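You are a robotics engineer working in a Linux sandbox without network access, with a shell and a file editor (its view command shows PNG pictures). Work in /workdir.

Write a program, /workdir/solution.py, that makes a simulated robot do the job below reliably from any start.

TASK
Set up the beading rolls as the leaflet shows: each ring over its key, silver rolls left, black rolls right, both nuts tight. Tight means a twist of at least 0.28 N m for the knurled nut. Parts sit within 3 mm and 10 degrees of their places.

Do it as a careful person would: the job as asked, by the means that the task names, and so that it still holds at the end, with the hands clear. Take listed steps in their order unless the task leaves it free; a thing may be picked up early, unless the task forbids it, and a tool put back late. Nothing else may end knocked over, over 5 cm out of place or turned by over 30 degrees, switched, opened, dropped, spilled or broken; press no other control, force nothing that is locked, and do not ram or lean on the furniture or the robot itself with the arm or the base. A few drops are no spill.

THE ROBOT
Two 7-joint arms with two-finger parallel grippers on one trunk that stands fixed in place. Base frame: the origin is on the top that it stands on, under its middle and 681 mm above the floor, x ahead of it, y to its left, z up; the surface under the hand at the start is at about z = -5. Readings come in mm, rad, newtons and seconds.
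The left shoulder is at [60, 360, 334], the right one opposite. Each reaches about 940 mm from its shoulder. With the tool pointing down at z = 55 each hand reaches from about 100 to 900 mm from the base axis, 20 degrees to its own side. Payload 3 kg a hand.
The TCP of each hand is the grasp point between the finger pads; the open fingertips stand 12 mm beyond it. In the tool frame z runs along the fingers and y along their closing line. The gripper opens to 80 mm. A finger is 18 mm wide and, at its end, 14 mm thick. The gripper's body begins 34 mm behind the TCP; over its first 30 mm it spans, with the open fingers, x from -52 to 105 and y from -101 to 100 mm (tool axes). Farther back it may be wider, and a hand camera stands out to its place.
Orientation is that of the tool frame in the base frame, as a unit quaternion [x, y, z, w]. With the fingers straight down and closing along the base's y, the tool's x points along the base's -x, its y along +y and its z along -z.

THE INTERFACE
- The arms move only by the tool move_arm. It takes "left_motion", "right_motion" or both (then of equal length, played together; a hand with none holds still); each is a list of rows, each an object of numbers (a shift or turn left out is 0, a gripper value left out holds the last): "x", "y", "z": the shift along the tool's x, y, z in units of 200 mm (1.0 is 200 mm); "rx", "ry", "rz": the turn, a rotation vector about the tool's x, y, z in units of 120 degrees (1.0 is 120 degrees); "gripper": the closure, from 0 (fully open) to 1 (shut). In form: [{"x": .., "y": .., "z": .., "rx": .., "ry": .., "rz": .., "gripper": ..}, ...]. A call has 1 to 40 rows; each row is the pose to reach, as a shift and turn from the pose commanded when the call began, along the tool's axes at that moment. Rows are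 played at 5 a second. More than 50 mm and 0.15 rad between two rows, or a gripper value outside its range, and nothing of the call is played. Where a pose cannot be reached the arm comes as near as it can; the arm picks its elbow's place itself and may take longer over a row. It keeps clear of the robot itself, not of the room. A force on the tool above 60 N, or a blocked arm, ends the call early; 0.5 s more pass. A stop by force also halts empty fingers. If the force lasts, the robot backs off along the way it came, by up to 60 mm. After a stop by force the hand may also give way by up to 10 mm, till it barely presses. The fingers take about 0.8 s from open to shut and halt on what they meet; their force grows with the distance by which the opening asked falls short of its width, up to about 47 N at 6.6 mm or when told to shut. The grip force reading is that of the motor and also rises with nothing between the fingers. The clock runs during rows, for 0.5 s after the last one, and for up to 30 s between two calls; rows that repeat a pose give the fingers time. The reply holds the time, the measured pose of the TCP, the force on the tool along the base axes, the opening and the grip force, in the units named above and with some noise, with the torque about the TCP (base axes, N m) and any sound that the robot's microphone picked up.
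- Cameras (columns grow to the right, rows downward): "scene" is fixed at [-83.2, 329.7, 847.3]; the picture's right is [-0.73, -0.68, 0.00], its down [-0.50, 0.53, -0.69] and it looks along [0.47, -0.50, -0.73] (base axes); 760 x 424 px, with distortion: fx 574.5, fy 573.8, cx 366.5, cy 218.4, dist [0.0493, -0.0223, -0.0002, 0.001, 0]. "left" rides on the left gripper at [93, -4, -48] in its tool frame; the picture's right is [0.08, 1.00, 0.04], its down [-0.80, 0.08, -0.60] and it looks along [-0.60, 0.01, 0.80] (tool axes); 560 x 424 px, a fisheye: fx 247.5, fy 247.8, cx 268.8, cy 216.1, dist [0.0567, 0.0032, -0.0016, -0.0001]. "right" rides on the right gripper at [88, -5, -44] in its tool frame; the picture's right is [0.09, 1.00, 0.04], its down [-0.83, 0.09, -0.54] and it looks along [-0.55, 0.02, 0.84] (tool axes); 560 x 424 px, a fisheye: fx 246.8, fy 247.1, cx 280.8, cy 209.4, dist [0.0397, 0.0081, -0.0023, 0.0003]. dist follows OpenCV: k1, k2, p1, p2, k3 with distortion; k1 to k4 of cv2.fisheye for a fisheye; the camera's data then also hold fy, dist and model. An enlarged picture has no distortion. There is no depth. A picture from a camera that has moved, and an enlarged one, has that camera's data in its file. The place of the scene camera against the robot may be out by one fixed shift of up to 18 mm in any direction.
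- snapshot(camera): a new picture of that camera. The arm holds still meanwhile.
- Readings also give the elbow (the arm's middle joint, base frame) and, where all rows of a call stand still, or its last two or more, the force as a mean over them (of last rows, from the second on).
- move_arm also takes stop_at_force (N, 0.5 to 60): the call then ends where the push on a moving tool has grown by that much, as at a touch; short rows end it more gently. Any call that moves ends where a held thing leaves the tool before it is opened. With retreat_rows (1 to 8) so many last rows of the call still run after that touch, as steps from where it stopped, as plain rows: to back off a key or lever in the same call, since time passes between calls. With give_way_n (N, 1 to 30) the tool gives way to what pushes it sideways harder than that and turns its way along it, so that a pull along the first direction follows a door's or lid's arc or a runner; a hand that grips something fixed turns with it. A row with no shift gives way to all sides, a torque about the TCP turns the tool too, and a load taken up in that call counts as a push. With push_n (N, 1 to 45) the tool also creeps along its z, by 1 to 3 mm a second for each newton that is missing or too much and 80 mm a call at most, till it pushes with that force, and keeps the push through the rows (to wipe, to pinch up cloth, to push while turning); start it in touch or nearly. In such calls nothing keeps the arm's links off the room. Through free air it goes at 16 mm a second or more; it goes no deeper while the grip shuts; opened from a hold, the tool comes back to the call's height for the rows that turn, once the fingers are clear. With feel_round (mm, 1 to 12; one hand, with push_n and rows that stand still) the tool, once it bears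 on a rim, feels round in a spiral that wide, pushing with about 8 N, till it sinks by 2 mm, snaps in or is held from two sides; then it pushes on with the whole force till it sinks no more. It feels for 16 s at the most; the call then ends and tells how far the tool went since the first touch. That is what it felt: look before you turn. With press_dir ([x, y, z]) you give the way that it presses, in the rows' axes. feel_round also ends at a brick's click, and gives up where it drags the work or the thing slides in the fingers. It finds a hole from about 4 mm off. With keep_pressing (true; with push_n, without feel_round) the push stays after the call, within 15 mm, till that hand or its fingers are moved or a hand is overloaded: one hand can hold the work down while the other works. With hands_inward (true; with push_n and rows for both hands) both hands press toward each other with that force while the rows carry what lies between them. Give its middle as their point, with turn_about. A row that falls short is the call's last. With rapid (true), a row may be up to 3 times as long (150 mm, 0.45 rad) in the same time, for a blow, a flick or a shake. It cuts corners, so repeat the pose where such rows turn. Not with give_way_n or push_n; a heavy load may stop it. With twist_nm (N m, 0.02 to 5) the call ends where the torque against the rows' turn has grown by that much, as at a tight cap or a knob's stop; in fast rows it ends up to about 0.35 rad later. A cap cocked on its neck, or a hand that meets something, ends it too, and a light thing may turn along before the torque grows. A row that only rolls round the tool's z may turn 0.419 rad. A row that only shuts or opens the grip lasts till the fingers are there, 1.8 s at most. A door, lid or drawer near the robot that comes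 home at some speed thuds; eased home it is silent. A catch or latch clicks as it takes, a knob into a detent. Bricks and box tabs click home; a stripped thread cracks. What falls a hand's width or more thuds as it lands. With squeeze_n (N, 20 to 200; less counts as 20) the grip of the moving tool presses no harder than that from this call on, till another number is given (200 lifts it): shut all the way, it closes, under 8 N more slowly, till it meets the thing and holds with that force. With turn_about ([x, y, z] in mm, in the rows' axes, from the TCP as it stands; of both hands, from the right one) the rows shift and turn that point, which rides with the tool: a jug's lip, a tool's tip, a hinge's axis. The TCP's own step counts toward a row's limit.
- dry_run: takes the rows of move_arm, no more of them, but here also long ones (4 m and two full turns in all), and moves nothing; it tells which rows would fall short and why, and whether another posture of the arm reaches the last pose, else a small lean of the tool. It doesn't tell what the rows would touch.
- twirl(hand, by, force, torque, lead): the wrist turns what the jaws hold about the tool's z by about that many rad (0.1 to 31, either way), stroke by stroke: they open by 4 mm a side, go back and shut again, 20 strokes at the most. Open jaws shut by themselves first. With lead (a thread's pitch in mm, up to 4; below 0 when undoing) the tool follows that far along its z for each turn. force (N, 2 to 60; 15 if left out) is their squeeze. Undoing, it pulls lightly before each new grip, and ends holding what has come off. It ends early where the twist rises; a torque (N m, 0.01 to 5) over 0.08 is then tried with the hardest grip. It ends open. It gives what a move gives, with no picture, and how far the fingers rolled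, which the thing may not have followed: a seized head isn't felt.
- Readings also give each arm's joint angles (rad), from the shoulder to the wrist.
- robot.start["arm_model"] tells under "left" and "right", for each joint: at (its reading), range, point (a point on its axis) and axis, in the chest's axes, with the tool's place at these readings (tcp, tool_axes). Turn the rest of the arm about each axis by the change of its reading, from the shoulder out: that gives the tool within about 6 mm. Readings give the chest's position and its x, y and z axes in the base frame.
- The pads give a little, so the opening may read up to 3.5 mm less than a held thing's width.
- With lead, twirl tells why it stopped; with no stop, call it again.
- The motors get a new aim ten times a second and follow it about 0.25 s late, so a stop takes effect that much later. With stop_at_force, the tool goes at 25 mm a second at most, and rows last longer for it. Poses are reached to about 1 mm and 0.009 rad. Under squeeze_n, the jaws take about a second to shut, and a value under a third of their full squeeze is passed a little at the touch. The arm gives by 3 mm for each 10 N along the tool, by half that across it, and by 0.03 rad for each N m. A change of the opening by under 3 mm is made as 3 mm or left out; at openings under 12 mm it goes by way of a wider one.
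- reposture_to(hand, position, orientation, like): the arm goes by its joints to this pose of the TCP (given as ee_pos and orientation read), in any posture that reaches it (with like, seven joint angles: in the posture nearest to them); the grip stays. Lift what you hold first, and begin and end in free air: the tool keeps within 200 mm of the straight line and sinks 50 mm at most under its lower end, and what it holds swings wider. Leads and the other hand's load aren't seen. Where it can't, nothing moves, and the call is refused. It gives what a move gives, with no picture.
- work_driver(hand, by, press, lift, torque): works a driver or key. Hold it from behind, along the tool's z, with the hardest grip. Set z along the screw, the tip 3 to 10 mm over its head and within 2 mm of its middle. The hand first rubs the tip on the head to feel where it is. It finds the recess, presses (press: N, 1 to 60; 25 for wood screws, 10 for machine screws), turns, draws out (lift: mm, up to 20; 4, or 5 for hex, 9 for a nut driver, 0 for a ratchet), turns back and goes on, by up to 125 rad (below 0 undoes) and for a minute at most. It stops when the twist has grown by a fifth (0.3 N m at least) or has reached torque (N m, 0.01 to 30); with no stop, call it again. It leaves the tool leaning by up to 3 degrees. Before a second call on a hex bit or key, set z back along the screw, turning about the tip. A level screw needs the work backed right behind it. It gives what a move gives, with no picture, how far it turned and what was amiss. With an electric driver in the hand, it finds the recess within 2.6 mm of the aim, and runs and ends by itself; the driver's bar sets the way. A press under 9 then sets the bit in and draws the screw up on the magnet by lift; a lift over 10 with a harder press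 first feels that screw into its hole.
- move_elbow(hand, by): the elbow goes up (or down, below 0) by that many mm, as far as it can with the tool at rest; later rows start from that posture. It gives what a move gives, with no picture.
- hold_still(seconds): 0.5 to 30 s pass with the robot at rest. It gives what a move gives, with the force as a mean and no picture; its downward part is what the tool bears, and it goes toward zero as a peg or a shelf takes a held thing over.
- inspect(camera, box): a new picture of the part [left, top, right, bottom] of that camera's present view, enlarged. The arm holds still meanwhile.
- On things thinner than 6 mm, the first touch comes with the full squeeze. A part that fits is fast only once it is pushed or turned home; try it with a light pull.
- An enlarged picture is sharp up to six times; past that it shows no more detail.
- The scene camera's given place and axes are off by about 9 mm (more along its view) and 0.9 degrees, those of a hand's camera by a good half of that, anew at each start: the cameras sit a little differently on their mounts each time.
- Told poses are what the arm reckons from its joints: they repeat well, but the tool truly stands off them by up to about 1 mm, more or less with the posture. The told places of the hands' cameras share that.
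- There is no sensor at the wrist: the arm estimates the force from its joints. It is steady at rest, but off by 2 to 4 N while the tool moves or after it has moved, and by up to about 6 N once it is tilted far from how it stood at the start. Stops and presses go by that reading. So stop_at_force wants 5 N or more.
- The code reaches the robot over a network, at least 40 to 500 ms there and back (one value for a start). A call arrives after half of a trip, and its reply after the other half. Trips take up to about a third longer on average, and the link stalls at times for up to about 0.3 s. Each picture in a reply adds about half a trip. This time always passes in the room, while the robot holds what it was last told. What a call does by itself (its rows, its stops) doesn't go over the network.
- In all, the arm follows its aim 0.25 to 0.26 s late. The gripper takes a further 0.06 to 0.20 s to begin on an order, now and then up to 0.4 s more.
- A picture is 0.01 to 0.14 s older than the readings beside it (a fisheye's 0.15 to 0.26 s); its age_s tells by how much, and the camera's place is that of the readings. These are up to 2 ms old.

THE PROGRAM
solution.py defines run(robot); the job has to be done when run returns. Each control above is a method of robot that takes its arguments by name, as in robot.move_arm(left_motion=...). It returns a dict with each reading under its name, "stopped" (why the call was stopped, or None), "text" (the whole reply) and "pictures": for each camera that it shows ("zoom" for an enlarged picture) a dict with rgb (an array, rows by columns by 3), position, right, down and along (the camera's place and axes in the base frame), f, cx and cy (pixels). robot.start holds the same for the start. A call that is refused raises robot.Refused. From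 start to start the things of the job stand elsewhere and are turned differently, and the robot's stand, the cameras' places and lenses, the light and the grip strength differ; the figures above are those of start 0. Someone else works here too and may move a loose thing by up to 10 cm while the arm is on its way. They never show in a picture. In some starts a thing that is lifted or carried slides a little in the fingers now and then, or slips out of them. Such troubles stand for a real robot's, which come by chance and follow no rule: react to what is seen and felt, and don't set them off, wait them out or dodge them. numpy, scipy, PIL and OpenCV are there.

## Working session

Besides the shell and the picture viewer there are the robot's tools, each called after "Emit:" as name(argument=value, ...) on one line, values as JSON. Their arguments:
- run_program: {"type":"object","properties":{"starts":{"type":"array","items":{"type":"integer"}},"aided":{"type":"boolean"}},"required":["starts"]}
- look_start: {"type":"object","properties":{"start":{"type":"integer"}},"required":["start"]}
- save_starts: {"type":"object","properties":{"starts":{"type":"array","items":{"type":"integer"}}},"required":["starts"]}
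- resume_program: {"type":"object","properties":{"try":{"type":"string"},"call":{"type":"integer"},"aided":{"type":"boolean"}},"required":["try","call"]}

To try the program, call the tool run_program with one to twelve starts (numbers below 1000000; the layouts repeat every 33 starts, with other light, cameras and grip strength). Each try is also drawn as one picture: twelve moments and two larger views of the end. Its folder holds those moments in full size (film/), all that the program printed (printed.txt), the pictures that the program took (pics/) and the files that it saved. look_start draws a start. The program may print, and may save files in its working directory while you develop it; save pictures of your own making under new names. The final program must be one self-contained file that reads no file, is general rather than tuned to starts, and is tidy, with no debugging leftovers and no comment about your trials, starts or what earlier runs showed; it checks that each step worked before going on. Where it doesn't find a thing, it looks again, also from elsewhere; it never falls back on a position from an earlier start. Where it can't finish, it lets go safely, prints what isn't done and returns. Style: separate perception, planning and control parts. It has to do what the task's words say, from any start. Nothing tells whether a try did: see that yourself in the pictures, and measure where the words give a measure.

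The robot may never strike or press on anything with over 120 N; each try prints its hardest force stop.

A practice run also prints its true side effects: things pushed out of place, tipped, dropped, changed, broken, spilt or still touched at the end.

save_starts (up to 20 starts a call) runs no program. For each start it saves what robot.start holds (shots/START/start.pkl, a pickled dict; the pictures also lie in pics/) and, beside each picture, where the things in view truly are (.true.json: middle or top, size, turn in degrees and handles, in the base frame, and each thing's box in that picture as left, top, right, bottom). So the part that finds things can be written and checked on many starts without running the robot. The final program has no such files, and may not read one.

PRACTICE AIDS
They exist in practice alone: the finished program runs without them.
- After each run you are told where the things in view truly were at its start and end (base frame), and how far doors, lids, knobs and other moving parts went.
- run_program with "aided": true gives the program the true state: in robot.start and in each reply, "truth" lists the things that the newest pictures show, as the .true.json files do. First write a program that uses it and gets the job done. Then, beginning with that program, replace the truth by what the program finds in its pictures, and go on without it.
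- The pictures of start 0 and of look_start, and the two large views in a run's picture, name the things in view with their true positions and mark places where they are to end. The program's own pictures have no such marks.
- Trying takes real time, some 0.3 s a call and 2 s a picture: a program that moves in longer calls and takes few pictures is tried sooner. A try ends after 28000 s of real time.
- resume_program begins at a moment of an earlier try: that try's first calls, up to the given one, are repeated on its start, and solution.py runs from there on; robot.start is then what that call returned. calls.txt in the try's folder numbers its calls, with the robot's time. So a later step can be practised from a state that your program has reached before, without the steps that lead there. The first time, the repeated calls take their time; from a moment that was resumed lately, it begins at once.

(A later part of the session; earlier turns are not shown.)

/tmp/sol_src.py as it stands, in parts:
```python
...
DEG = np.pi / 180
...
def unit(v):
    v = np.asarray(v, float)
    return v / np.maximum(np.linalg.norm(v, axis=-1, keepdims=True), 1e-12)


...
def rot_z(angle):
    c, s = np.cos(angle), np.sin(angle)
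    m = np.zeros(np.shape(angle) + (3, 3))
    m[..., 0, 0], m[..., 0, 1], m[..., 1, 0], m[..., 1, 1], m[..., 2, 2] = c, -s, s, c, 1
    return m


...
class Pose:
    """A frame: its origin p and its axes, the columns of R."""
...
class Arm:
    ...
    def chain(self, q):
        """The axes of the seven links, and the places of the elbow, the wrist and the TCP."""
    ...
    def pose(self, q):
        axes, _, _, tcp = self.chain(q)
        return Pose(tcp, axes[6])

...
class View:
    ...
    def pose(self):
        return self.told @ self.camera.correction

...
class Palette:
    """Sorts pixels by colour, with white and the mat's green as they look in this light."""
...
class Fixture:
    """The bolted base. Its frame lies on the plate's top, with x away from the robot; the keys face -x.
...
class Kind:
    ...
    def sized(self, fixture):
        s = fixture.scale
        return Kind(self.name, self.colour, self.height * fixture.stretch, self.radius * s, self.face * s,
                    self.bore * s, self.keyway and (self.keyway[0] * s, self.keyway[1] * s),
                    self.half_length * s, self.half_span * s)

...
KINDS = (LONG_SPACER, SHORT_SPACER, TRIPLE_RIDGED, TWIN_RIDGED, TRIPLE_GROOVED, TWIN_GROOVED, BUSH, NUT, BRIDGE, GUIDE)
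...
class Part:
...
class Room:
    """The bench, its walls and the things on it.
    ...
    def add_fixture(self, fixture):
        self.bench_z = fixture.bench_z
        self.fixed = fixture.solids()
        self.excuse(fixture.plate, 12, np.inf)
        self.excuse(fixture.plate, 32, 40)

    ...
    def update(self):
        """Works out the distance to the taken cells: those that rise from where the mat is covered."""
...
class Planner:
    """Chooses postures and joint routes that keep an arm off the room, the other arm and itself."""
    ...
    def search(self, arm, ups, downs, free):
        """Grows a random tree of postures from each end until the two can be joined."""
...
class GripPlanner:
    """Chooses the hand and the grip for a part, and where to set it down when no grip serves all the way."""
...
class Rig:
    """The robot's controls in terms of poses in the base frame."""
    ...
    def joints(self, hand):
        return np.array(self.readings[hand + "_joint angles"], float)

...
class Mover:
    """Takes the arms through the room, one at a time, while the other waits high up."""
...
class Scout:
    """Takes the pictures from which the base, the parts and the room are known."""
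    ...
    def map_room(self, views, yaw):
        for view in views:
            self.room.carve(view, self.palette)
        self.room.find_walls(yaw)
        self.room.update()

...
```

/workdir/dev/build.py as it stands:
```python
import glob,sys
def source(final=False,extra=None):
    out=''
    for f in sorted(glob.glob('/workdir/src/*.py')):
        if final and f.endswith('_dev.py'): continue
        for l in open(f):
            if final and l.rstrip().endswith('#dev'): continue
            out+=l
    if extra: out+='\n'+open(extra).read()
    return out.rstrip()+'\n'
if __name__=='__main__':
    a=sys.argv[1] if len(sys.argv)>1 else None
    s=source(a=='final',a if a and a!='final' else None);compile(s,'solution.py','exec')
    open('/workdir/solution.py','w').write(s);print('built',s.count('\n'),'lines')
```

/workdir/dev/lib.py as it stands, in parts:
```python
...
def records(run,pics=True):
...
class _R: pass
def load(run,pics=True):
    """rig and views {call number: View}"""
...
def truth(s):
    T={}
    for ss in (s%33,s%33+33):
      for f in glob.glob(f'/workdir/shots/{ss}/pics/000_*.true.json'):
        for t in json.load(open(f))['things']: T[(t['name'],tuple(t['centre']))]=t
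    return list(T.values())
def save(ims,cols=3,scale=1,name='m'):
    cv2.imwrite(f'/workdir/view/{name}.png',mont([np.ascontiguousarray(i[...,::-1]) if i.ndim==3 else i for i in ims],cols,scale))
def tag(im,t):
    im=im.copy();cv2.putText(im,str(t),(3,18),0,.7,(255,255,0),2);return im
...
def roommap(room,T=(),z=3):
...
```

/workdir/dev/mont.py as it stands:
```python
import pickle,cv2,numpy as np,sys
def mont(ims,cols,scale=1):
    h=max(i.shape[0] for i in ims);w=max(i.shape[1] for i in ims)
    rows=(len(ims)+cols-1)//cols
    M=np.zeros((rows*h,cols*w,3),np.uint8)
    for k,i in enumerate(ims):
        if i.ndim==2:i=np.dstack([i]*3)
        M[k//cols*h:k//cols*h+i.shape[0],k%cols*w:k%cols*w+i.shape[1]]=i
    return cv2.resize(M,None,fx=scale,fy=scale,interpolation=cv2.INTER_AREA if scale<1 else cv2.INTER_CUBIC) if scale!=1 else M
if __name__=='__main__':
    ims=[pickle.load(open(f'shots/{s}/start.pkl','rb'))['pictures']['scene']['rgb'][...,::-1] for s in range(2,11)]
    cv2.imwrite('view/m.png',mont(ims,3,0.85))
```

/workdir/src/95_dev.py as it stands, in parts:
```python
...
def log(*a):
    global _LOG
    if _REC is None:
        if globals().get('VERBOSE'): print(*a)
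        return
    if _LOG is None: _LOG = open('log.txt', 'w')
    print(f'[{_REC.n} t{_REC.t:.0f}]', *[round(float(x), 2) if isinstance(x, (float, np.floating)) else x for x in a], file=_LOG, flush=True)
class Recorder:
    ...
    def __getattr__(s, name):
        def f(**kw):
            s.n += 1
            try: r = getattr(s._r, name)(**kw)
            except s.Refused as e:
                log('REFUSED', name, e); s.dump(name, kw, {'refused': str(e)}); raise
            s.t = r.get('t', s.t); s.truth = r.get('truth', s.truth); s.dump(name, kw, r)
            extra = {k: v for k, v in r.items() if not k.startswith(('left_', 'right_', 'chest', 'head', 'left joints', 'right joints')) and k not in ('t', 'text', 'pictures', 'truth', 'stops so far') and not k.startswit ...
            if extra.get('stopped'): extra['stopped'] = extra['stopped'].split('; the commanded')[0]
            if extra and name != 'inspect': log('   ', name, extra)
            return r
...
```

Emit:
run_program(starts=[1,2,8,28], aided=true)

```text
start 1: the program ran to its end; ended at 354 s after 215 calls; force stops 0; side effects: none; picture: runs/012_start1/film.png
truly, at the start (base frame, mm): long spacer middle [174.0, 33.0, 11.0], turned -126.0 degrees; triple ridged roll middle [389.0, -437.0, 11.0], turned 152.0 degrees; short spacer middle [323.0, 94.0, 6.0], turned 168.0 degrees; twin ridged roll middle [323.0, -23.0, 14.0], turned 74.0 degrees; brass bush middle [497.0, -595.0, 6.0], turned 126.0 degrees; long spacer middle [171.0, -461.0, 11.0], turned -155.0 degrees; triple grooved roll middle [487.0, 28.0, 11.0], turned 39.0 degrees; short spacer middle [172.0, -322.0, 6.0], turned -23.0 degrees; twin grooved roll middle [275.0, -490.0, 14.0], turned -43.0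 degrees; brass bush middle [249.0, -43.0, 6.0], turned -24.0 degrees; steady bridge middle [417.0, -663.0, 6.0], turned -1.0 degrees; rim guide middle [425.0, 195.0, 14.0], turned -172.0 degrees; knurled nut middle [366.0, -510.0, 7.0], turned 97.0 degrees; leaflet middle [566.0, -244.0, 143.0], turned -76.0 degrees
truly, at the end (base frame, mm): long spacer middle [174.0, 33.0, 11.0], turned -126.0 degrees; triple ridged roll middle [389.0, -437.0, 11.0], turned 152.0 degrees; short spacer middle [294.0, 41.0, 6.0], turned 166.0 degrees; twin ridged roll middle [323.0, -23.0, 14.0], turned 74.0 degrees; brass bush middle [497.0, -595.0, 6.0], turned 126.0 degrees; long spacer middle [171.0, -461.0, 11.0], turned -155.0 degrees; triple grooved roll middle [487.0, 28.0, 11.0], turned 39.0 degrees; short spacer middle [172.0, -322.0, 6.0], turned -23.0 degrees; twin grooved roll middle [275.0, -490.0, 14.0], turned -43.0 degrees; brass bush middle [249.0, -43.0, 6.0], turned -24.0 degrees; steady bridge middle [417.0, -663.0, 6.0], turned -1.0 degrees; rim guide middle [425.0, 195.0, 14.0], turned -172.0 degrees; knurled nut middle [120.0, -113.0, 7.0], turned 76.0 degrees; knurled nut middle [366.0, -510.0, 7.0], turned 97.0 degrees; cup lid middle [300.0, 287.0, 10.0], turned 82.0 degrees; cup lid middle [402.0, 355.0, 10.0], turned 44.0 degrees

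start 2: the program ran to its end; ended at 326 s after 227 calls; force stops 0; side effects: none; picture: runs/012_start2/film.png
truly, at the start (base frame, mm): long spacer middle [412.0, -183.0, 11.0], turned -89.0 degrees; triple ridged roll middle [367.0, -249.0, 11.0], turned -152.0 degrees; short spacer middle [266.0, -300.0, 7.0], turned -80.0 degrees; twin ridged roll middle [417.0, 69.0, 13.0], turned -130.0 degrees; brass bush middle [301.0, 128.0, 7.0], turned 128.0 degrees; long spacer middle [467.0, 209.0, 11.0], turned 119.0 degrees; triple grooved roll middle [478.0, 141.0, 11.0], turned 113.0 degrees; short spacer middle [129.0, -68.0, 7.0], turned -30.0 degrees; twin grooved roll middle [178.0, -193.0, 13.0], turned -50.0 degrees; brass bush middle [235.0, -517.0, 7.0], turned -130.0 degrees; steady bridge middle [413.0, -463.0, 7.0], turned -144.0 degrees; rim guide middle [308.0, 207.0, 13.0], turned -65.0 degrees; knurled nut middle [244.0, -441.0, 8.0], turned -149.0 degrees; knurled nut middle [422.0, -327.0, 8.0], turned 41.0 degrees; leaflet middle [575.0, -119.0, 119.0], turned -89.0 degrees; deionised water jug middle [603.0, -548.0, 127.0], turned 121.0 degrees
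truly, at the end (base frame, mm): long spacer middle [412.0, -183.0, 11.0], turned -89.0 degrees; triple ridged roll middle [367.0, -249.0, 11.0], turned -152.0 degrees; short spacer middle [266.0, -300.0, 7.0], turned -80.0 degrees; twin ridged roll middle [417.0, 69.0, 13.0], turned -130.0 degrees; brass bush middle [301.0, 128.0, 7.0], turned 128.0 degrees; long spacer middle [467.0, 209.0, 11.0], turned 119.0 degrees; triple grooved roll middle [478.0, 141.0, 11.0], turned 113.0 degrees; short spacer middle [129.0, -68.0, 7.0], turned -30.0 degrees; twin grooved roll middle [178.0, -193.0, 13.0], turned -50.0 degrees; brass bush middle [235.0, -517.0, 7.0], turned -130.0 degrees; steady bridge middle [413.0, -463.0, 7.0], turned -144.0 degrees; rim guide middle [308.0, 207.0, 13.0], turned -65.0 degrees; knurled nut middle [244.0, -441.0, 8.0], turned -149.0 degrees; knurled nut middle [326.0, -334.0, 8.0], turned 41.0 degrees; cup lid middle [217.0, 319.0, 12.0], turned 51.0 degrees; cup lid middle [415.0, 307.0, 12.0], turned 145.0 degrees

start 8: the program ran to its end; ended at 326 s after 221 calls; force stops 0; side effects: none; picture: runs/012_start8/film.png
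truly, at the start (base frame, mm): long spacer middle [309.0, -264.0, 12.0], turned -78.0 degrees; triple ridged roll middle [227.0, -284.0, 12.0], turned 6.0 degrees; short spacer middle [288.0, -606.0, 7.0], turned -32.0 degrees; twin ridged roll middle [162.0, -650.0, 14.0], turned 71.0 degrees; brass bush middle [371.0, -146.0, 7.0], turned -19.0 degrees; long spacer middle [445.0, -402.0, 12.0], turned 64.0 degrees; triple grooved roll middle [258.0, -125.0, 12.0], turned 5.0 degrees; short spacer middle [557.0, -120.0, 7.0], turned -72.0 degrees; twin grooved roll middle [260.0, -704.0, 14.0], turned 95.0 degrees; brass bush middle [474.0, -841.0, 7.0], turned -41.0 degrees; steady bridge middle [185.0, -813.0, 7.0], turned 146.0 degrees; rim guide middle [159.0, -192.0, 13.0], turned -179.0 degrees; knurled nut middle [458.0, -159.0, 8.0], turned 22.0 degrees; knurled nut middle [397.0, -645.0, 8.0], turned 61.0 degrees; leaflet middle [620.0, -441.0, 127.0], turned -88.0 degrees; cup lid middle [462.0, 147.0, 12.0], turned 138.0 degrees
truly, at the end (base frame, mm): long spacer middle [309.0, -264.0, 12.0], turned -78.0 degrees; triple ridged roll middle [227.0, -284.0, 12.0], turned 6.0 degrees; short spacer middle [288.0, -606.0, 7.0], turned -32.0 degrees; twin ridged roll middle [162.0, -650.0, 14.0], turned 71.0 degrees; brass bush middle [371.0, -146.0, 7.0], turned -19.0 degrees; long spacer middle [445.0, -402.0, 12.0], turned 64.0 degrees; triple grooved roll middle [258.0, -125.0, 12.0], turned 5.0 degrees; short spacer middle [557.0, -120.0, 7.0], turned -72.0 degrees; twin grooved roll middle [260.0, -704.0, 14.0], turned 95.0 degrees; brass bush middle [474.0, -841.0, 7.0], turned -41.0 degrees; rim guide middle [159.0, -192.0, 13.0], turned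 -179.0 degrees; knurled nut middle [458.0, -159.0, 8.0], turned 22.0 degrees; knurled nut middle [397.0, -645.0, 8.0], turned 61.0 degrees; cup lid middle [462.0, 147.0, 12.0], turned 138.0 degrees; cup lid middle [315.0, 75.0, 12.0], turned 74.0 degrees; cup lid middle [232.0, 53.0, 12.0], turned 136.0 degrees

start 28: the program ran to its end; ended at 327 s after 191 calls; force stops 0; side effects: none; picture: runs/012_start28/film.png
truly, at the start (base frame, mm): long spacer middle [405.0, -224.0, 7.0], turned -93.0 degrees; triple ridged roll middle [235.0, -393.0, 7.0], turned 93.0 degrees; short spacer middle [374.0, -71.0, 3.0], turned -34.0 degrees; twin ridged roll middle [378.0, 113.0, 9.0], turned 92.0 degrees; brass bush middle [147.0, -14.0, 3.0], turned 57.0 degrees; long spacer middle [427.0, 277.0, 7.0], turned 9.0 degrees; triple grooved roll middle [358.0, 24.0, 7.0], turned -92.0 degrees; short spacer middle [251.0, -128.0, 3.0], turned -71.0 degrees; twin grooved roll middle [331.0, 208.0, 9.0], turned -123.0 degrees; brass bush middle [272.0, -217.0, 3.0], turned -5.0 degrees; steady bridge middle [131.0, -206.0, 3.0], turned 156.0 degrees; rim guide middle [16.0, 127.0, 9.0], turned -89.0 degrees; knurled nut middle [222.0, 222.0, 4.0], turned 16.0 degrees; knurled nut middle [478.0, -311.0, 4.0], turned 15.0 degrees; deionised water jug middle [572.0, 392.0, 126.0], turned 20.0 degrees; plastic cup middle [484.0, -470.0, 44.0], turned 158.0 degrees
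truly, at the end (base frame, mm): long spacer middle [405.0, -224.0, 7.0], turned -93.0 degrees; short spacer middle [374.0, -71.0, 3.0], turned -34.0 degrees; twin ridged roll middle [378.0, 113.0, 9.0], turned 92.0 degrees; brass bush middle [147.0, -14.0, 3.0], turned 57.0 degrees; long spacer middle [427.0, 277.0, 7.0], turned 9.0 degrees; triple grooved roll middle [358.0, 24.0, 7.0], turned -92.0 degrees; short spacer middle [251.0, -128.0, 3.0], turned -71.0 degrees; twin grooved roll middle [331.0, 208.0, 9.0], turned -123.0 degrees; brass bush middle [272.0, -217.0, 3.0], turned -5.0 degrees; steady bridge middle [131.0, -206.0, 3.0], turned 156.0 degrees; rim guide middle [16.0, 127.0, 9.0], turned -89.0 degrees; knurled nut middle [147.0, 155.0, 4.0], turned 15.0 degrees; knurled nut middle [478.0, -311.0, 4.0], turned 15.0 degrees; cup lid middle [313.0, 489.0, 9.0], turned 70.0 degrees; cup lid middle [403.0, 458.0, 9.0], turned 127.0 degrees; cup lid middle [233.0, 551.0, 9.0], turned 123.0 degrees
```

```bash
cd /workdir
for s in 1 2 8 28; do echo == $s; grep -v "stock .*\(True\|False\)$" runs/012_start$s/log.txt | grep -v "move_arm {'stopped\|direct True" | cut -c1-210 | grep -v "bundle" ; grep bundle runs/012_start$s/log.txt | tail -1 | cut -c1-200; grep "stock .*\(True\|False\)$" runs/012_start$s/log.txt | sed -n 13,16p | cut -c1-150; done
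```

```text
== 1
[90 t133] survey done 28 [ 326.68 -230.99   20.72] 1.01 1.14 9.82
[90 t133] stock 23.38
[93 t154] leaflet
[118 t190] PART long spacer [ 170.75 -460.62   26.43] direct False ('right', np.float64(5.7), array([-0.57, -0.08, -0.28,  2.97,  0.08,  1.01,  0.06]), 44) 2.08
[136 t222] PART rim guide [424.42 195.42  31.01] direct False ('right', np.float64(0.25), array([ 0.82,  0.66,  0.19,  1.75, -0.17,  0.74, -2.19]), 0) 0.29
[162 t266] PART short spacer [ 171.81 -321.61   15.  ] direct False None 1.93
[187 t304] PART triple grooved roll [485.44  28.79  26.43] direct False ('right', np.float64(3.27), array([ 1.39,  0.57, -0.58,  2.09, -0.13,  0.63,  1.84]), 22) 0.37
[209 t340] TOUCH right tip True [ 0.35 -0.04  0.35] 186.9 [ 1.3 -0.8  1.2]
[214 t352] TOUCH right bench True [ 0.3 -0.2  0.3] -3.0 [-0.2 -2.   1.3]
[90 t133] bundle 20 views 140 marks, miss [0.21 0.41 0.97] arm [0.2  0.25 0.11] [-3.71  0.48  1.21  0.23  0.47  0.07  6.51  0.26 12.63 -0.31  0.52 -0.44]
[90 t133] stock triple grooved roll [485.44  28.79  26.43] -49.04 0.67 (0.67, -0.5, 0.46, 5) True
[90 t133] stock triple ridged roll [ 389.2  -436.86   26.43] 65.55 0.65 (0.65, -0.5, 1.37, 5) True
[90 t133] stock triple ridged roll [403.59 352.58  26.43] -56.8 0.46 (0.46, -0.6, 1.55, 5) False
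[90 t133] stock triple ridged roll [300.52 285.7   26.43] 137.8 0.45 (0.53, -7.9, 1.75, 5) False
== 2
[82 t106] survey done 25 [ 288.19 -125.78   18.91] 0.9 0.96 8.82
[82 t106] stock 24.13
[85 t129] leaflet
[213 t301] TOUCH left bench True [0.5  0.1  0.68] -0.6 [-0.4  1.4  0. ]
[215 t303] REFUSED reposture_to it found no way there; nothing moved
[220 t315] TOUCH right tip True [0.47 0.35 0.66] 159.0 [0.8 0.3 2.1]
[226 t324] TOUCH right bench True [0.3  0.2  0.28] -1.0 [0.7 1.1 0.7]
[82 t106] bundle 20 views 157 marks, miss [0.18 0.37 0.75] arm [0.26 0.26 0.13] [-4.31  1.5   4.3   0.17 -0.   -0.32  1.15  2.08  0.37  0.2  -0.42 -0.32]
[82 t106] stock twin ridged roll [417.    68.88  27.57] 159.51 0.69 (0.69, 0.6, 1.28, 5) True
[82 t106] stock triple ridged roll [ 368.03 -248.68   23.72] 118.38 0.63 (0.63, -0.9, 1.32, 5) True
[82 t106] stock triple ridged roll [218.82 317.6   23.72] -46.56 0.52 (0.53, -2.8, 1.77, 5) False
[82 t106] stock triple ridged roll [301.91 392.44  23.72] -52.45 0.52 (0.53, -2.3, 1.56, 5) False
== 8
[84 t109] survey done 25 [ 334.45 -451.02   19.63] 1.06 0.98 8.09
[84 t109] stock 22.85
[87 t130] leaflet
[87 t130] PART brass bush [ 370.97 -145.17   14.7 ] direct False ('right', np.float64(0.57), array([ 0.45,  0.1 ,  0.14,  2.79, -0.05,  0.26, -2.92]), 0) 0.59
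[95 t142] PART brass bush [ 474.31 -840.72   14.7 ] direct False ('right', np.float64(0.36), array([-0.98,  0.61,  0.12,  1.88, -0.12,  0.65,  0.79]), 0) 0.38
[104 t156] PART rim guide [ 158.39 -191.72   28.49] direct False ('right', np.float64(4.47), array([-0.02, -0.09,  0.75,  2.95,  0.62,  1.01,  0.14]), 44) 0.44
[113 t168] PART long spacer [ 308.65 -263.11   24.55] direct False ('right', np.float64(2.09), array([-0.08, -0.06,  0.52,  2.87, -0.14,  0.73, -0.18]), 24) 0.57
[120 t175] PART short spacer [ 556.95 -119.01   14.7 ] direct False ('right', np.float64(0.54), array([ 0.4 ,  0.43,  0.05,  2.21, -0.04,  0.5 ,  1.35]), 0) 0.42
[145 t208] PART short spacer [ 288.27 -605.16   14.7 ] direct False ('right', np.float64(2.05), array([-1.23,  0.01,  0.4 ,  2.92, -0.03,  0.21, -2.2 ]), 0) 0.41
[184 t255] PART long spacer [ 444.7  -401.13   24.55] direct False ('right', np.float64(2.28), array([ 0.87,  0.15, -0.89,  2.75,  0.37,  0.32,  0.09]), 0) 0.38
[191 t264] PART triple ridged roll [ 226.98 -283.64   24.55] direct False ('right', np.float64(4.54), array([-0.16,  0.21,  0.89,  2.8 ,  2.56, -0.45,  0.14]), 11) 2.94
[200 t282]     reposture_to {'stopped': 'stopped (right hand): the arm was blocked (hand on something outside)', 'hardest press of base, trunk or arm so far': '39 N', 'stopped (right hand)': 'the arm was blocke
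[201 t284]     reposture_to {'hardest press of base, trunk or arm so far': '39 N'}
[202 t286]     reposture_to {'hardest press of base, trunk or arm so far': '39 N'}
[203 t289]     reposture_to {'hardest press of base, trunk or arm so far': '39 N'}
[204 t291]     reposture_to {'hardest press of base, trunk or arm so far': '39 N'}
[205 t294]     move_arm {'hardest press of base, trunk or arm so far': '39 N'}
[206 t295]     move_arm {'hardest press of base, trunk or arm so far': '39 N'}
[207 t298] TOUCH left bench True [-0.2   0.5   0.45] -0.6 [ 0.4 -0.2  1.1]
[208 t300]     move_arm {'hardest press of base, trunk or arm so far': '39 N'}
[209 t303]     reposture_to {'hardest press of base, trunk or arm so far': '39 N'}
[210 t304]     reposture_to {'hardest press of base, trunk or arm so far': '39 N'}
[211 t308]     reposture_to {'hardest press of base, trunk or arm so far': '39 N'}
[212 t310]     move_arm {'hardest press of base, trunk or arm so far': '39 N'}
[213 t311]     move_arm {'hardest press of base, trunk or arm so far': '39 N'}
[214 t313] TOUCH right tip True [-0.02  0.23  0.21] 162.6 [ 1.6 -0.2 -0.8]
[215 t315]     move_arm {'hardest press of base, trunk or arm so far': '39 N'}
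[216 t318]     reposture_to {'hardest press of base, trunk or arm so far': '39 N'}
[217 t320]     reposture_to {'hardest press of base, trunk or arm so far': '39 N'}
[218 t320]     move_arm {'hardest press of base, trunk or arm so far': '39 N'}
[219 t322]     move_arm {'hardest press of base, trunk or arm so far': '39 N'}
[220 t325] TOUCH right bench True [ 0.3  -0.7   0.65] -0.4 [ 0.4 -2.2 -1.7]
[221 t326]     move_arm {'hardest press of base, trunk or arm so far': '39 N'}
[84 t109] bundle 15 views 109 marks, miss [0.2  0.43 0.83] arm [0.17 0.16 0.12] [-3.71 -3.15 -8.62 -0.2  -0.02 -0.04 -3.4   4.94  6.52 -0.1  -0.23 -0.26]
[84 t109] stock long spacer [ 444.7  -401.13   24.55] -26.31 0.72 (0.73, -1.8, 1.02, 5) True
[84 t109] stock triple ridged roll [ 226.98 -283.64   24.55] -84.12 0.68 (0.68, 0.5, 1.31, 5) True
[84 t109] stock short spacer [310.27 217.98  14.7 ] 40.15 0.57 (0.57, 2.4, 0.85, 5) False
[84 t109] stock long spacer [310.92  76.89  24.55] -46.24 0.52 (0.53, -2.8, 1.95, 5) False
== 28
[73 t112] survey done 22 [266.9    1.65  15.14] 0.94 0.89 8.59
[73 t112] stock 23.48
[76 t136] leaflet
[121 t208] PART rim guide [ 17.   126.58  23.17] direct False None 0.41
[138 t232] the right arm found no way
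[138 t232] PART steady bridge [ 131.74 -206.95   10.67] direct False None 0.24
[146 t246] PART triple ridged roll [ 235.21 -394.03   19.6 ] direct False ('right', np.float64(6.05), array([ 0.37,  0.15, -0.01,  2.87,  2.49, -0.36, -0.26]), 16) 1.99
[148 t251] REFUSED reposture_to it found no way there; nothing moved
[149 t251] REFUSED reposture_to it found no way there; nothing moved
[150 t251] REFUSED reposture_to it found no way there; nothing moved
[150 t251] the right arm found no way
[178 t295] TOUCH right tip True [ 0.17  0.08 -0.52] 144.1 [-0.8 -0.7 -0.5]
[183 t309] TOUCH right plate True [0.16 0.01 0.26] 15.4 [ 0.7 -0.3  0.6]
[190 t325] TOUCH right bench True [ 0.    0.2  -0.28] -3.9 [ 0.6 -1.1  0.8]
[73 t112] bundle 21 views 140 marks, miss [0.15 0.32 0.66] arm [0.23 0.28 0.11] [-2.84 -0.09  7.49 -0.12  0.34  0.06  1.08  3.   -4.97 -0.15 -0.2  -0.15]
[73 t112] stock triple ridged roll [378.37 113.51  19.6 ] 3.57 0.62 (0.63, 1.6, 1.41, 5) True
[73 t112] stock twin grooved roll [358.73  24.65  23.17] -179.66 0.6 (0.61, -3.3, 0.52, 5) True
[73 t112] stock triple ridged roll [233.88 550.74  19.6 ] -92.49 0.49 (0.5, -3.0, 2.17, 4) False
[73 t112] stock triple ridged roll [314.51 486.14  19.6 ] -68.78 0.48 (0.48, -0.1, 1.81, 5) False
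```

```bash
cd /workdir && sed -i "s/'stops so far') and not k.startswith('stopped in')/'stops so far') and not k.startswith(('stopped ', 'hardest press'))/" src/95_dev.py && cat >> dev/lib.py <<'E'
def rundir(run): return run if os.path.isdir(str(run)) else sorted(glob.glob(f'/workdir/runs/{run}'+('' if 'start' in run else '*')))[-1]
def world(run):
    """rig, views, scout, grip planner as they were after the survey (parts from the log)"""
    import re
    run=rundir(run);rig,V=load(run);L=open(run+'/log.txt').read();n=int(re.search(r'\[(\d+) t\d+\] survey done',L)[1]);S=[v for k,v in V.items() if k<=n];pal=Palette(S[:8])
    p,R,s,k,C=pickle.load(open(run+'/cal.pkl','rb'))
    for h in C: rig.cameras[h].correction=Pose(*C[h]);rig.cameras[h].doubt=1.5
    F=Fixture(Pose(p,R),s,k);room=Room([a.shoulder for a in rig.arms.values()]);pl=Planner(rig.arms,room,rig.joints);sc=Scout(Mover(rig,pl),room);sc.fixture=F;sc.palette=pal;room.add_fixture(F)
    K={k.name:k.sized(F) for k in KINDS};sc.K=K;sc.S=S
    for m in re.finditer(r'\[%d t\d+\] stock ([a-z ]+) \[(.*?)\] (\S+) .*True'%n,L): room.loose.append(Part(K[m[1]],Pose([float(x) for x in m[2].split()],rot_z(float(m[3])*DEG))))
    sc.map_room(S,F.pose.yaw)
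    return rig,V,sc,GripPlanner(pl)
def calls(run,a,b):
    for n,name,kw,r in records(rundir(run),False):
        if a<=n<=b:
            h=kw.get('hand') or kw.get('camera') or ('left' if 'left_motion' in kw else 'right')
            print(n,name[:7],h,np.array(kw['like']) if 'like' in kw else '',np.round(kw['position']) if 'like' in kw else '','->',np.array(r.get(h+'_joint angles',[])),np.round(r.get(h+'_ee_pos',[])),r.get('refused') or (r.get('stopped') or '')[:90])
E
cat > dev/t5.py <<'E'
exec(open('/workdir/dev/lib.py').read())
calls('012_start8',198,201);calls('012_start2',214,216);calls('012_start28',146,150)
ims=[]
for s in (1,2,8,28):
    rig,V,sc,gp=world(f'012_start{s}');ims.append(tag(roommap(sc.room,truth(s)),s));print([round(o) for n,o in sc.room.walls])
    print([v.told.p.round().astype(int).tolist() for v in sc.S])
save(ims,2)
E
python3 dev/t5.py
```

```text
198 inspect right   -> [] [] 
199 move_ar right   -> [-0.13  0.21  0.87  2.79  2.57 -0.46  0.14] [ 227. -282.   92.] 
200 repostu right [ 0.  -0.6  0.   1.6  0.   1.7  0. ] [ 396. -360.  769.] -> [-0.67  0.4   0.61  2.67  1.38  1.11  0.1 ] [ 390. -188.  104.] stopped (right hand): the arm was blocked (hand on something outside); the commanded pose 
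201 repostu right [-0.72  0.07  0.69  2.75  1.42  1.31  0.27] [ 390. -188.  179.] -> [-0.7   0.07  0.67  2.76  1.43  1.31  0.27] [ 390. -188.  178.] 
214 move_ar left   -> [ 0.92  0.07  0.2   2.92 -0.06  0.15  0.67] [200.  60.  70.] 
215 repostu left [ 0.  -0.6  0.   1.6  0.   1.7  0. ] [396. 360. 769.] -> [] [] it found no way there; nothing moved
216 repostu left [ 0.  -0.6  0.   1.6  0.   1.7  0. ] [396. 360. 769.] -> [ 0.  -0.6 -0.   1.6 -0.   1.7 -0. ] [396. 361. 769.] 
146 move_ar right   -> [ 0.92  0.6   0.21  1.9  -0.18  0.66  0.14] [331. 208.  90.] 
147 repostu right [ 0.69 -0.41  0.3   2.57  1.    0.75 -0.  ] [273.  63. 346.] -> [ 0.68 -0.41  0.3   2.57  1.01  0.75 -0.  ] [274.  63. 345.] 
148 repostu right [ 0.37  0.15 -0.01  2.87  2.49 -0.36 -0.26] [ 235. -394.   87.] -> [] [] it found no way there; nothing moved
149 repostu right [ 0.37  0.15 -0.01  2.87  2.49 -0.36 -0.26] [ 235. -394.   87.] -> [] [] it found no way there; nothing moved
150 repostu right [ 0.37  0.15 -0.01  2.87  2.49 -0.36 -0.26] [ 235. -394.   87.] -> [] [] it found no way there; nothing moved
[732, 917]
[[440, 370, 550], [230, 400, 550], [190, 130, 550], [440, 121, 550], [440, -370, 550], [230, -401, 550], [190, -131, 550], [440, -120, 550], [189, -611, 550], [440, -610, 550], [201, -761, 550], [436, -805, 550], [625, -787, 551], [630, -610, 550], [630, -370, 550], [630, -131, 550], [598, 98, 550], [621, 349, 551], [243, -198, 325], [284, -129, 315], [300, -302, 331], [399, -199, 327], [287, -236, 337], [243, -198, 325], [333, -121, 315], [334, -349, 315], [408, -235, 327], [286, -235, 337]]
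[701, 713]
[[440, 369, 550], [230, 400, 550], [190, 130, 549], [440, 121, 550], [440, -370, 550], [230, -400, 550], [190, -130, 550], [440, -120, 549], [207, -542, 550], [440, -604, 550], [630, -602, 550], [623, -370, 550], [616, -130, 550], [544, 82, 550], [601, 349, 551], [200, -124, 326], [250, -17, 315], [264, -190, 331], [372, -124, 327], [252, -124, 337], [209, -86, 325], [298, -10, 314], [265, -190, 330], [372, -124, 326], [251, -124, 337]]
[732, 1101]
[[439, 370, 550], [230, 400, 550], [190, 130, 550], [440, 120, 550], [439, -370, 549], [230, -400, 550], [190, -130, 550], [440, -120, 550], [190, -610, 550], [441, -610, 550], [190, -850, 550], [440, -850, 550], [608, -783, 550], [630, -610, 550], [630, -370, 550], [630, -132, 550], [630, 111, 551], [608, 323, 550], [227, -405, 382], [268, -292, 432], [227, -496, 381], [340, -283, 432], [338, -590, 369], [449, -451, 450], [270, -452, 466]]
[688, 584]
[[440, 370, 550], [230, 400, 550], [190, 130, 550], [440, 121, 550], [440, -370, 550], [230, -400, 550], [190, -130, 551], [440, -120, 550], [559, -312, 550], [536, -98, 550], [566, 95, 549], [600, 349, 550], [185, 37, 325], [242, 65, 331], [242, -65, 331], [348, 0, 326], [231, 15, 337], [177, 0, 325], [276, 114, 315], [242, -66, 331], [350, 0, 327], [229, 0, 337]]
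```

View /workdir/view/m.png

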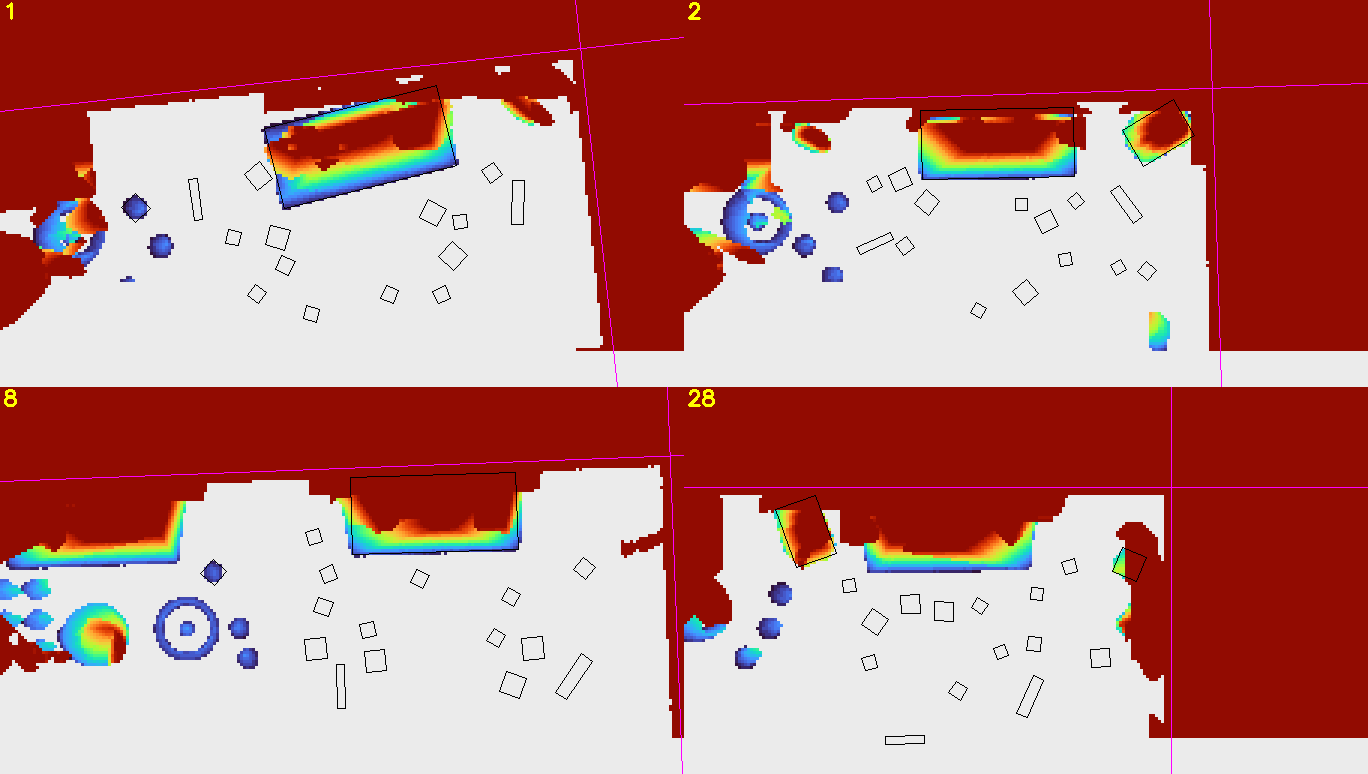

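```bash
cd /workdir && cat > dev/hops.py <<'E'
exec(open('/workdir/dev/lib.py').read())
rows=[]
for run in sorted(glob.glob('/workdir/runs/'+sys.argv[1])):
    for n,name,kw,r in records(run,False):
        if name=='start': R=_R();R.start=r;rig=Rig(R);t=0;continue
        if name=='reposture_to':
            h=kw['hand'];a=rig.joints(h);b=np.array(kw['like']);P=rig.arms[h].chain(np.linspace(a,b,60))[3]
            d=unit(P[-1]-P[0]);u=np.clip((P-P[0])@d,0,np.linalg.norm(P[-1]-P[0]));dev=np.linalg.norm(P-P[0]-u[:,None]*d,axis=1).max();sink=min(P[0,2],P[-1,2])-P[:,2].min()
            rows.append((run[-7:],n,round(dev),round(sink),round(float(np.abs(b-a).max()),2),round(r.get('t',t)-t,1),round(r.get('t',t)-t-.8-float(np.abs(b-a).max())/.75,1),'REF' if 'refused' in r else 'STOP' if r['stopped'] else round(float(np.abs(np.array(r[h+'_joint angles'])-b).max()),2),[k for k in r if not k.startswith(('left','right','chest','head','hardest','stop')) and k not in('t','text','pictures','truth')]))
        if 'refused' not in r: rig.readings.update(r);t=r.get('t',t)
print(len(rows))
for x in sorted(rows,key=lambda x:-x[2])[:14]: print(x)
print()
for x in sorted(rows,key=lambda x:-x[3])[:3]: print(x)
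print()
for x in sorted(rows,key=lambda x:-x[6])[:12]: print(x)
print()
for x in rows:
    if isinstance(x[7],str) or x[7]>.06: print(x)
E
python3 dev/hops.py '012*'; sed -n 198,203p runs/012_start8/calls.txt | cut -c1-250
```

```text
288
('_start8', 200, 364, 1, 2.57, 3.3, -0.9, 'STOP', ['the right wrist leant on something, up to 48 N'])
('_start1', 129, 251, 106, 2.62, 5.4, 1.1, 0.01, [])
('_start2', 215, 231, 0, 1.54, 0.0, -2.9, 'REF', ['refused'])
('_start2', 216, 231, 0, 1.54, 3.5, 0.6, 0.0, [])
('_start2', 210, 230, 0, 1.54, 3.1, 0.2, 0.15, [])
('_start8', 106, 214, 0, 1.25, 2.8, 0.3, 0.01, [])
('_start8', 193, 195, 2, 3.09, 4.9, -0.0, 0.04, [])
('_start1', 120, 192, 0, 1.4, 3.2, 0.5, 0.01, [])
('_start8', 67, 180, 0, 1.26, 3.2, 0.7, 0.0, [])
('_start1', 181, 179, 0, 1.55, 3.0, 0.1, 0.03, [])
('_start1', 75, 172, 0, 1.33, 3.7, 1.1, 0.0, [])
('start28', 148, 170, 1, 1.49, 0.0, -2.8, 'REF', ['refused'])
('start28', 149, 170, 1, 1.49, 0.0, -2.8, 'REF', ['refused'])
('start28', 150, 170, 1, 1.49, 0.0, -2.8, 'REF', ['refused'])

('_start1', 129, 251, 106, 2.62, 5.4, 1.1, 0.01, [])
('start28', 106, 64, 43, 1.84, 3.5, 0.2, 0.9, [])
('_start2', 130, 104, 40, 0.68, 1.8, 0.1, 0.02, [])

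('start28', 74, 9, 0, 0.73, 22.1, 20.3, 0.02, [])
('_start2', 83, 10, 0, 0.48, 21.2, 19.8, 0.02, [])
('_start1', 91, 11, 0, 0.48, 20.2, 18.8, 0.01, [])
('_start8', 85, 25, 0, 0.64, 20.3, 18.6, 0.01, [])
('start28', 139, 6, 0, 0.54, 4.8, 3.3, 0.07, [])
('_start8', 192, 59, 0, 0.85, 5.2, 3.3, 0.04, [])
('_start1', 119, 28, 0, 0.72, 4.3, 2.5, 0.02, [])
('_start1', 163, 22, 0, 0.67, 4.2, 2.5, 0.02, [])
('_start1', 29, 110, 0, 0.88, 4.3, 2.3, 0.01, [])
('start28', 147, 24, 0, 1.19, 4.7, 2.3, 0.01, [])
('start28', 29, 16, 0, 0.81, 4.0, 2.1, 0.01, [])
('start28', 43, 60, 0, 2.34, 6.0, 2.1, 0.05, [])

('_start1', 4, 16, 0, 0.48, 1.6, 0.2, 0.1, [])
('_start1', 111, 143, 0, 2.02, 3.7, 0.2, 0.09, [])
('_start1', 145, 157, 0, 0.79, 2.9, 1.0, 0.13, [])
('_start1', 180, 112, 0, 1.65, 3.5, 0.5, 0.09, [])
('_start2', 35, 6, 5, 1.24, 3.0, 0.5, 0.07, [])
('_start2', 52, 83, 0, 2.58, 5.4, 1.2, 0.08, [])
('_start2', 77, 3, 0, 0.89, 2.1, 0.1, 0.07, [])
('_start2', 87, 52, 0, 0.56, 1.8, 0.2, 0.12, [])
('_start2', 114, 7, 0, 0.66, 1.7, 0.0, 0.07, [])
('_start2', 156, 20, 0, 0.77, 1.8, -0.0, 0.07, [])
('_start2', 175, 148, 0, 2.08, 3.5, -0.1, 0.08, [])
('_start2', 210, 230, 0, 1.54, 3.1, 0.2, 0.15, [])
('_start2', 215, 231, 0, 1.54, 0.0, -2.9, 'REF', ['refused'])
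('start28', 36, 55, 0, 0.99, 2.4, 0.3, 0.07, [])
('start28', 62, 6, 0, 0.58, 2.5, 0.9, 0.07, [])
('start28', 77, 50, 0, 0.94, 3.5, 1.5, 0.07, [])
('start28', 85, 73, 0, 1.43, 3.6, 0.9, 0.07, [])
('start28', 104, 12, 0, 0.27, 1.7, 0.5, 0.07, [])
('start28', 105, 21, 13, 0.63, 1.9, 0.3, 0.21, [])
('start28', 106, 64, 43, 1.84, 3.5, 0.2, 0.9, [])
('start28', 131, 50, 0, 0.99, 2.9, 0.8, 0.19, [])
('start28', 139, 6, 0, 0.54, 4.8, 3.3, 0.07, [])
('start28', 148, 170, 1, 1.49, 0.0, -2.8, 'REF', ['refused'])
('start28', 149, 170, 1, 1.49, 0.0, -2.8, 'REF', ['refused'])
('start28', 150, 170, 1, 1.49, 0.0, -2.8, 'REF', ['refused'])
('start28', 153, 24, 0, 1.17, 2.6, 0.2, 0.11, [])
('start28', 154, 2, 0, 0.24, 1.4, 0.3, 0.12, [])
('start28', 155, 2, 0, 0.19, 1.3, 0.3, 0.13, [])
('start28', 156, 2, 0, 0.18, 1.3, 0.3, 0.13, [])
('start28', 180, 1, 0, 3.27, 5.3, 0.1, 0.09, [])
('_start8', 13, 20, 0, 0.65, 2.0, 0.3, 0.07, [])
('_start8', 41, 7, 0, 0.33, 1.9, 0.7, 0.07, [])
('_start8', 54, 63, 0, 1.15, 3.3, 1.0, 0.07, [])
('_start8', 114, 5, 2, 0.77, 2.4, 0.6, 0.1, [])
('_start8', 147, 82, 0, 2.71, 4.4, -0.0, 0.07, [])
('_start8', 200, 364, 1, 2.57, 3.3, -0.9, 'STOP', ['the right wrist leant on something, up to 48 N'])
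198 277.9 s inspect
199 278.9 s move_arm
200 282.2 s reposture_to
201 283.6 s reposture_to
202 286.4 s reposture_to
203 288.9 s reposture_to
```

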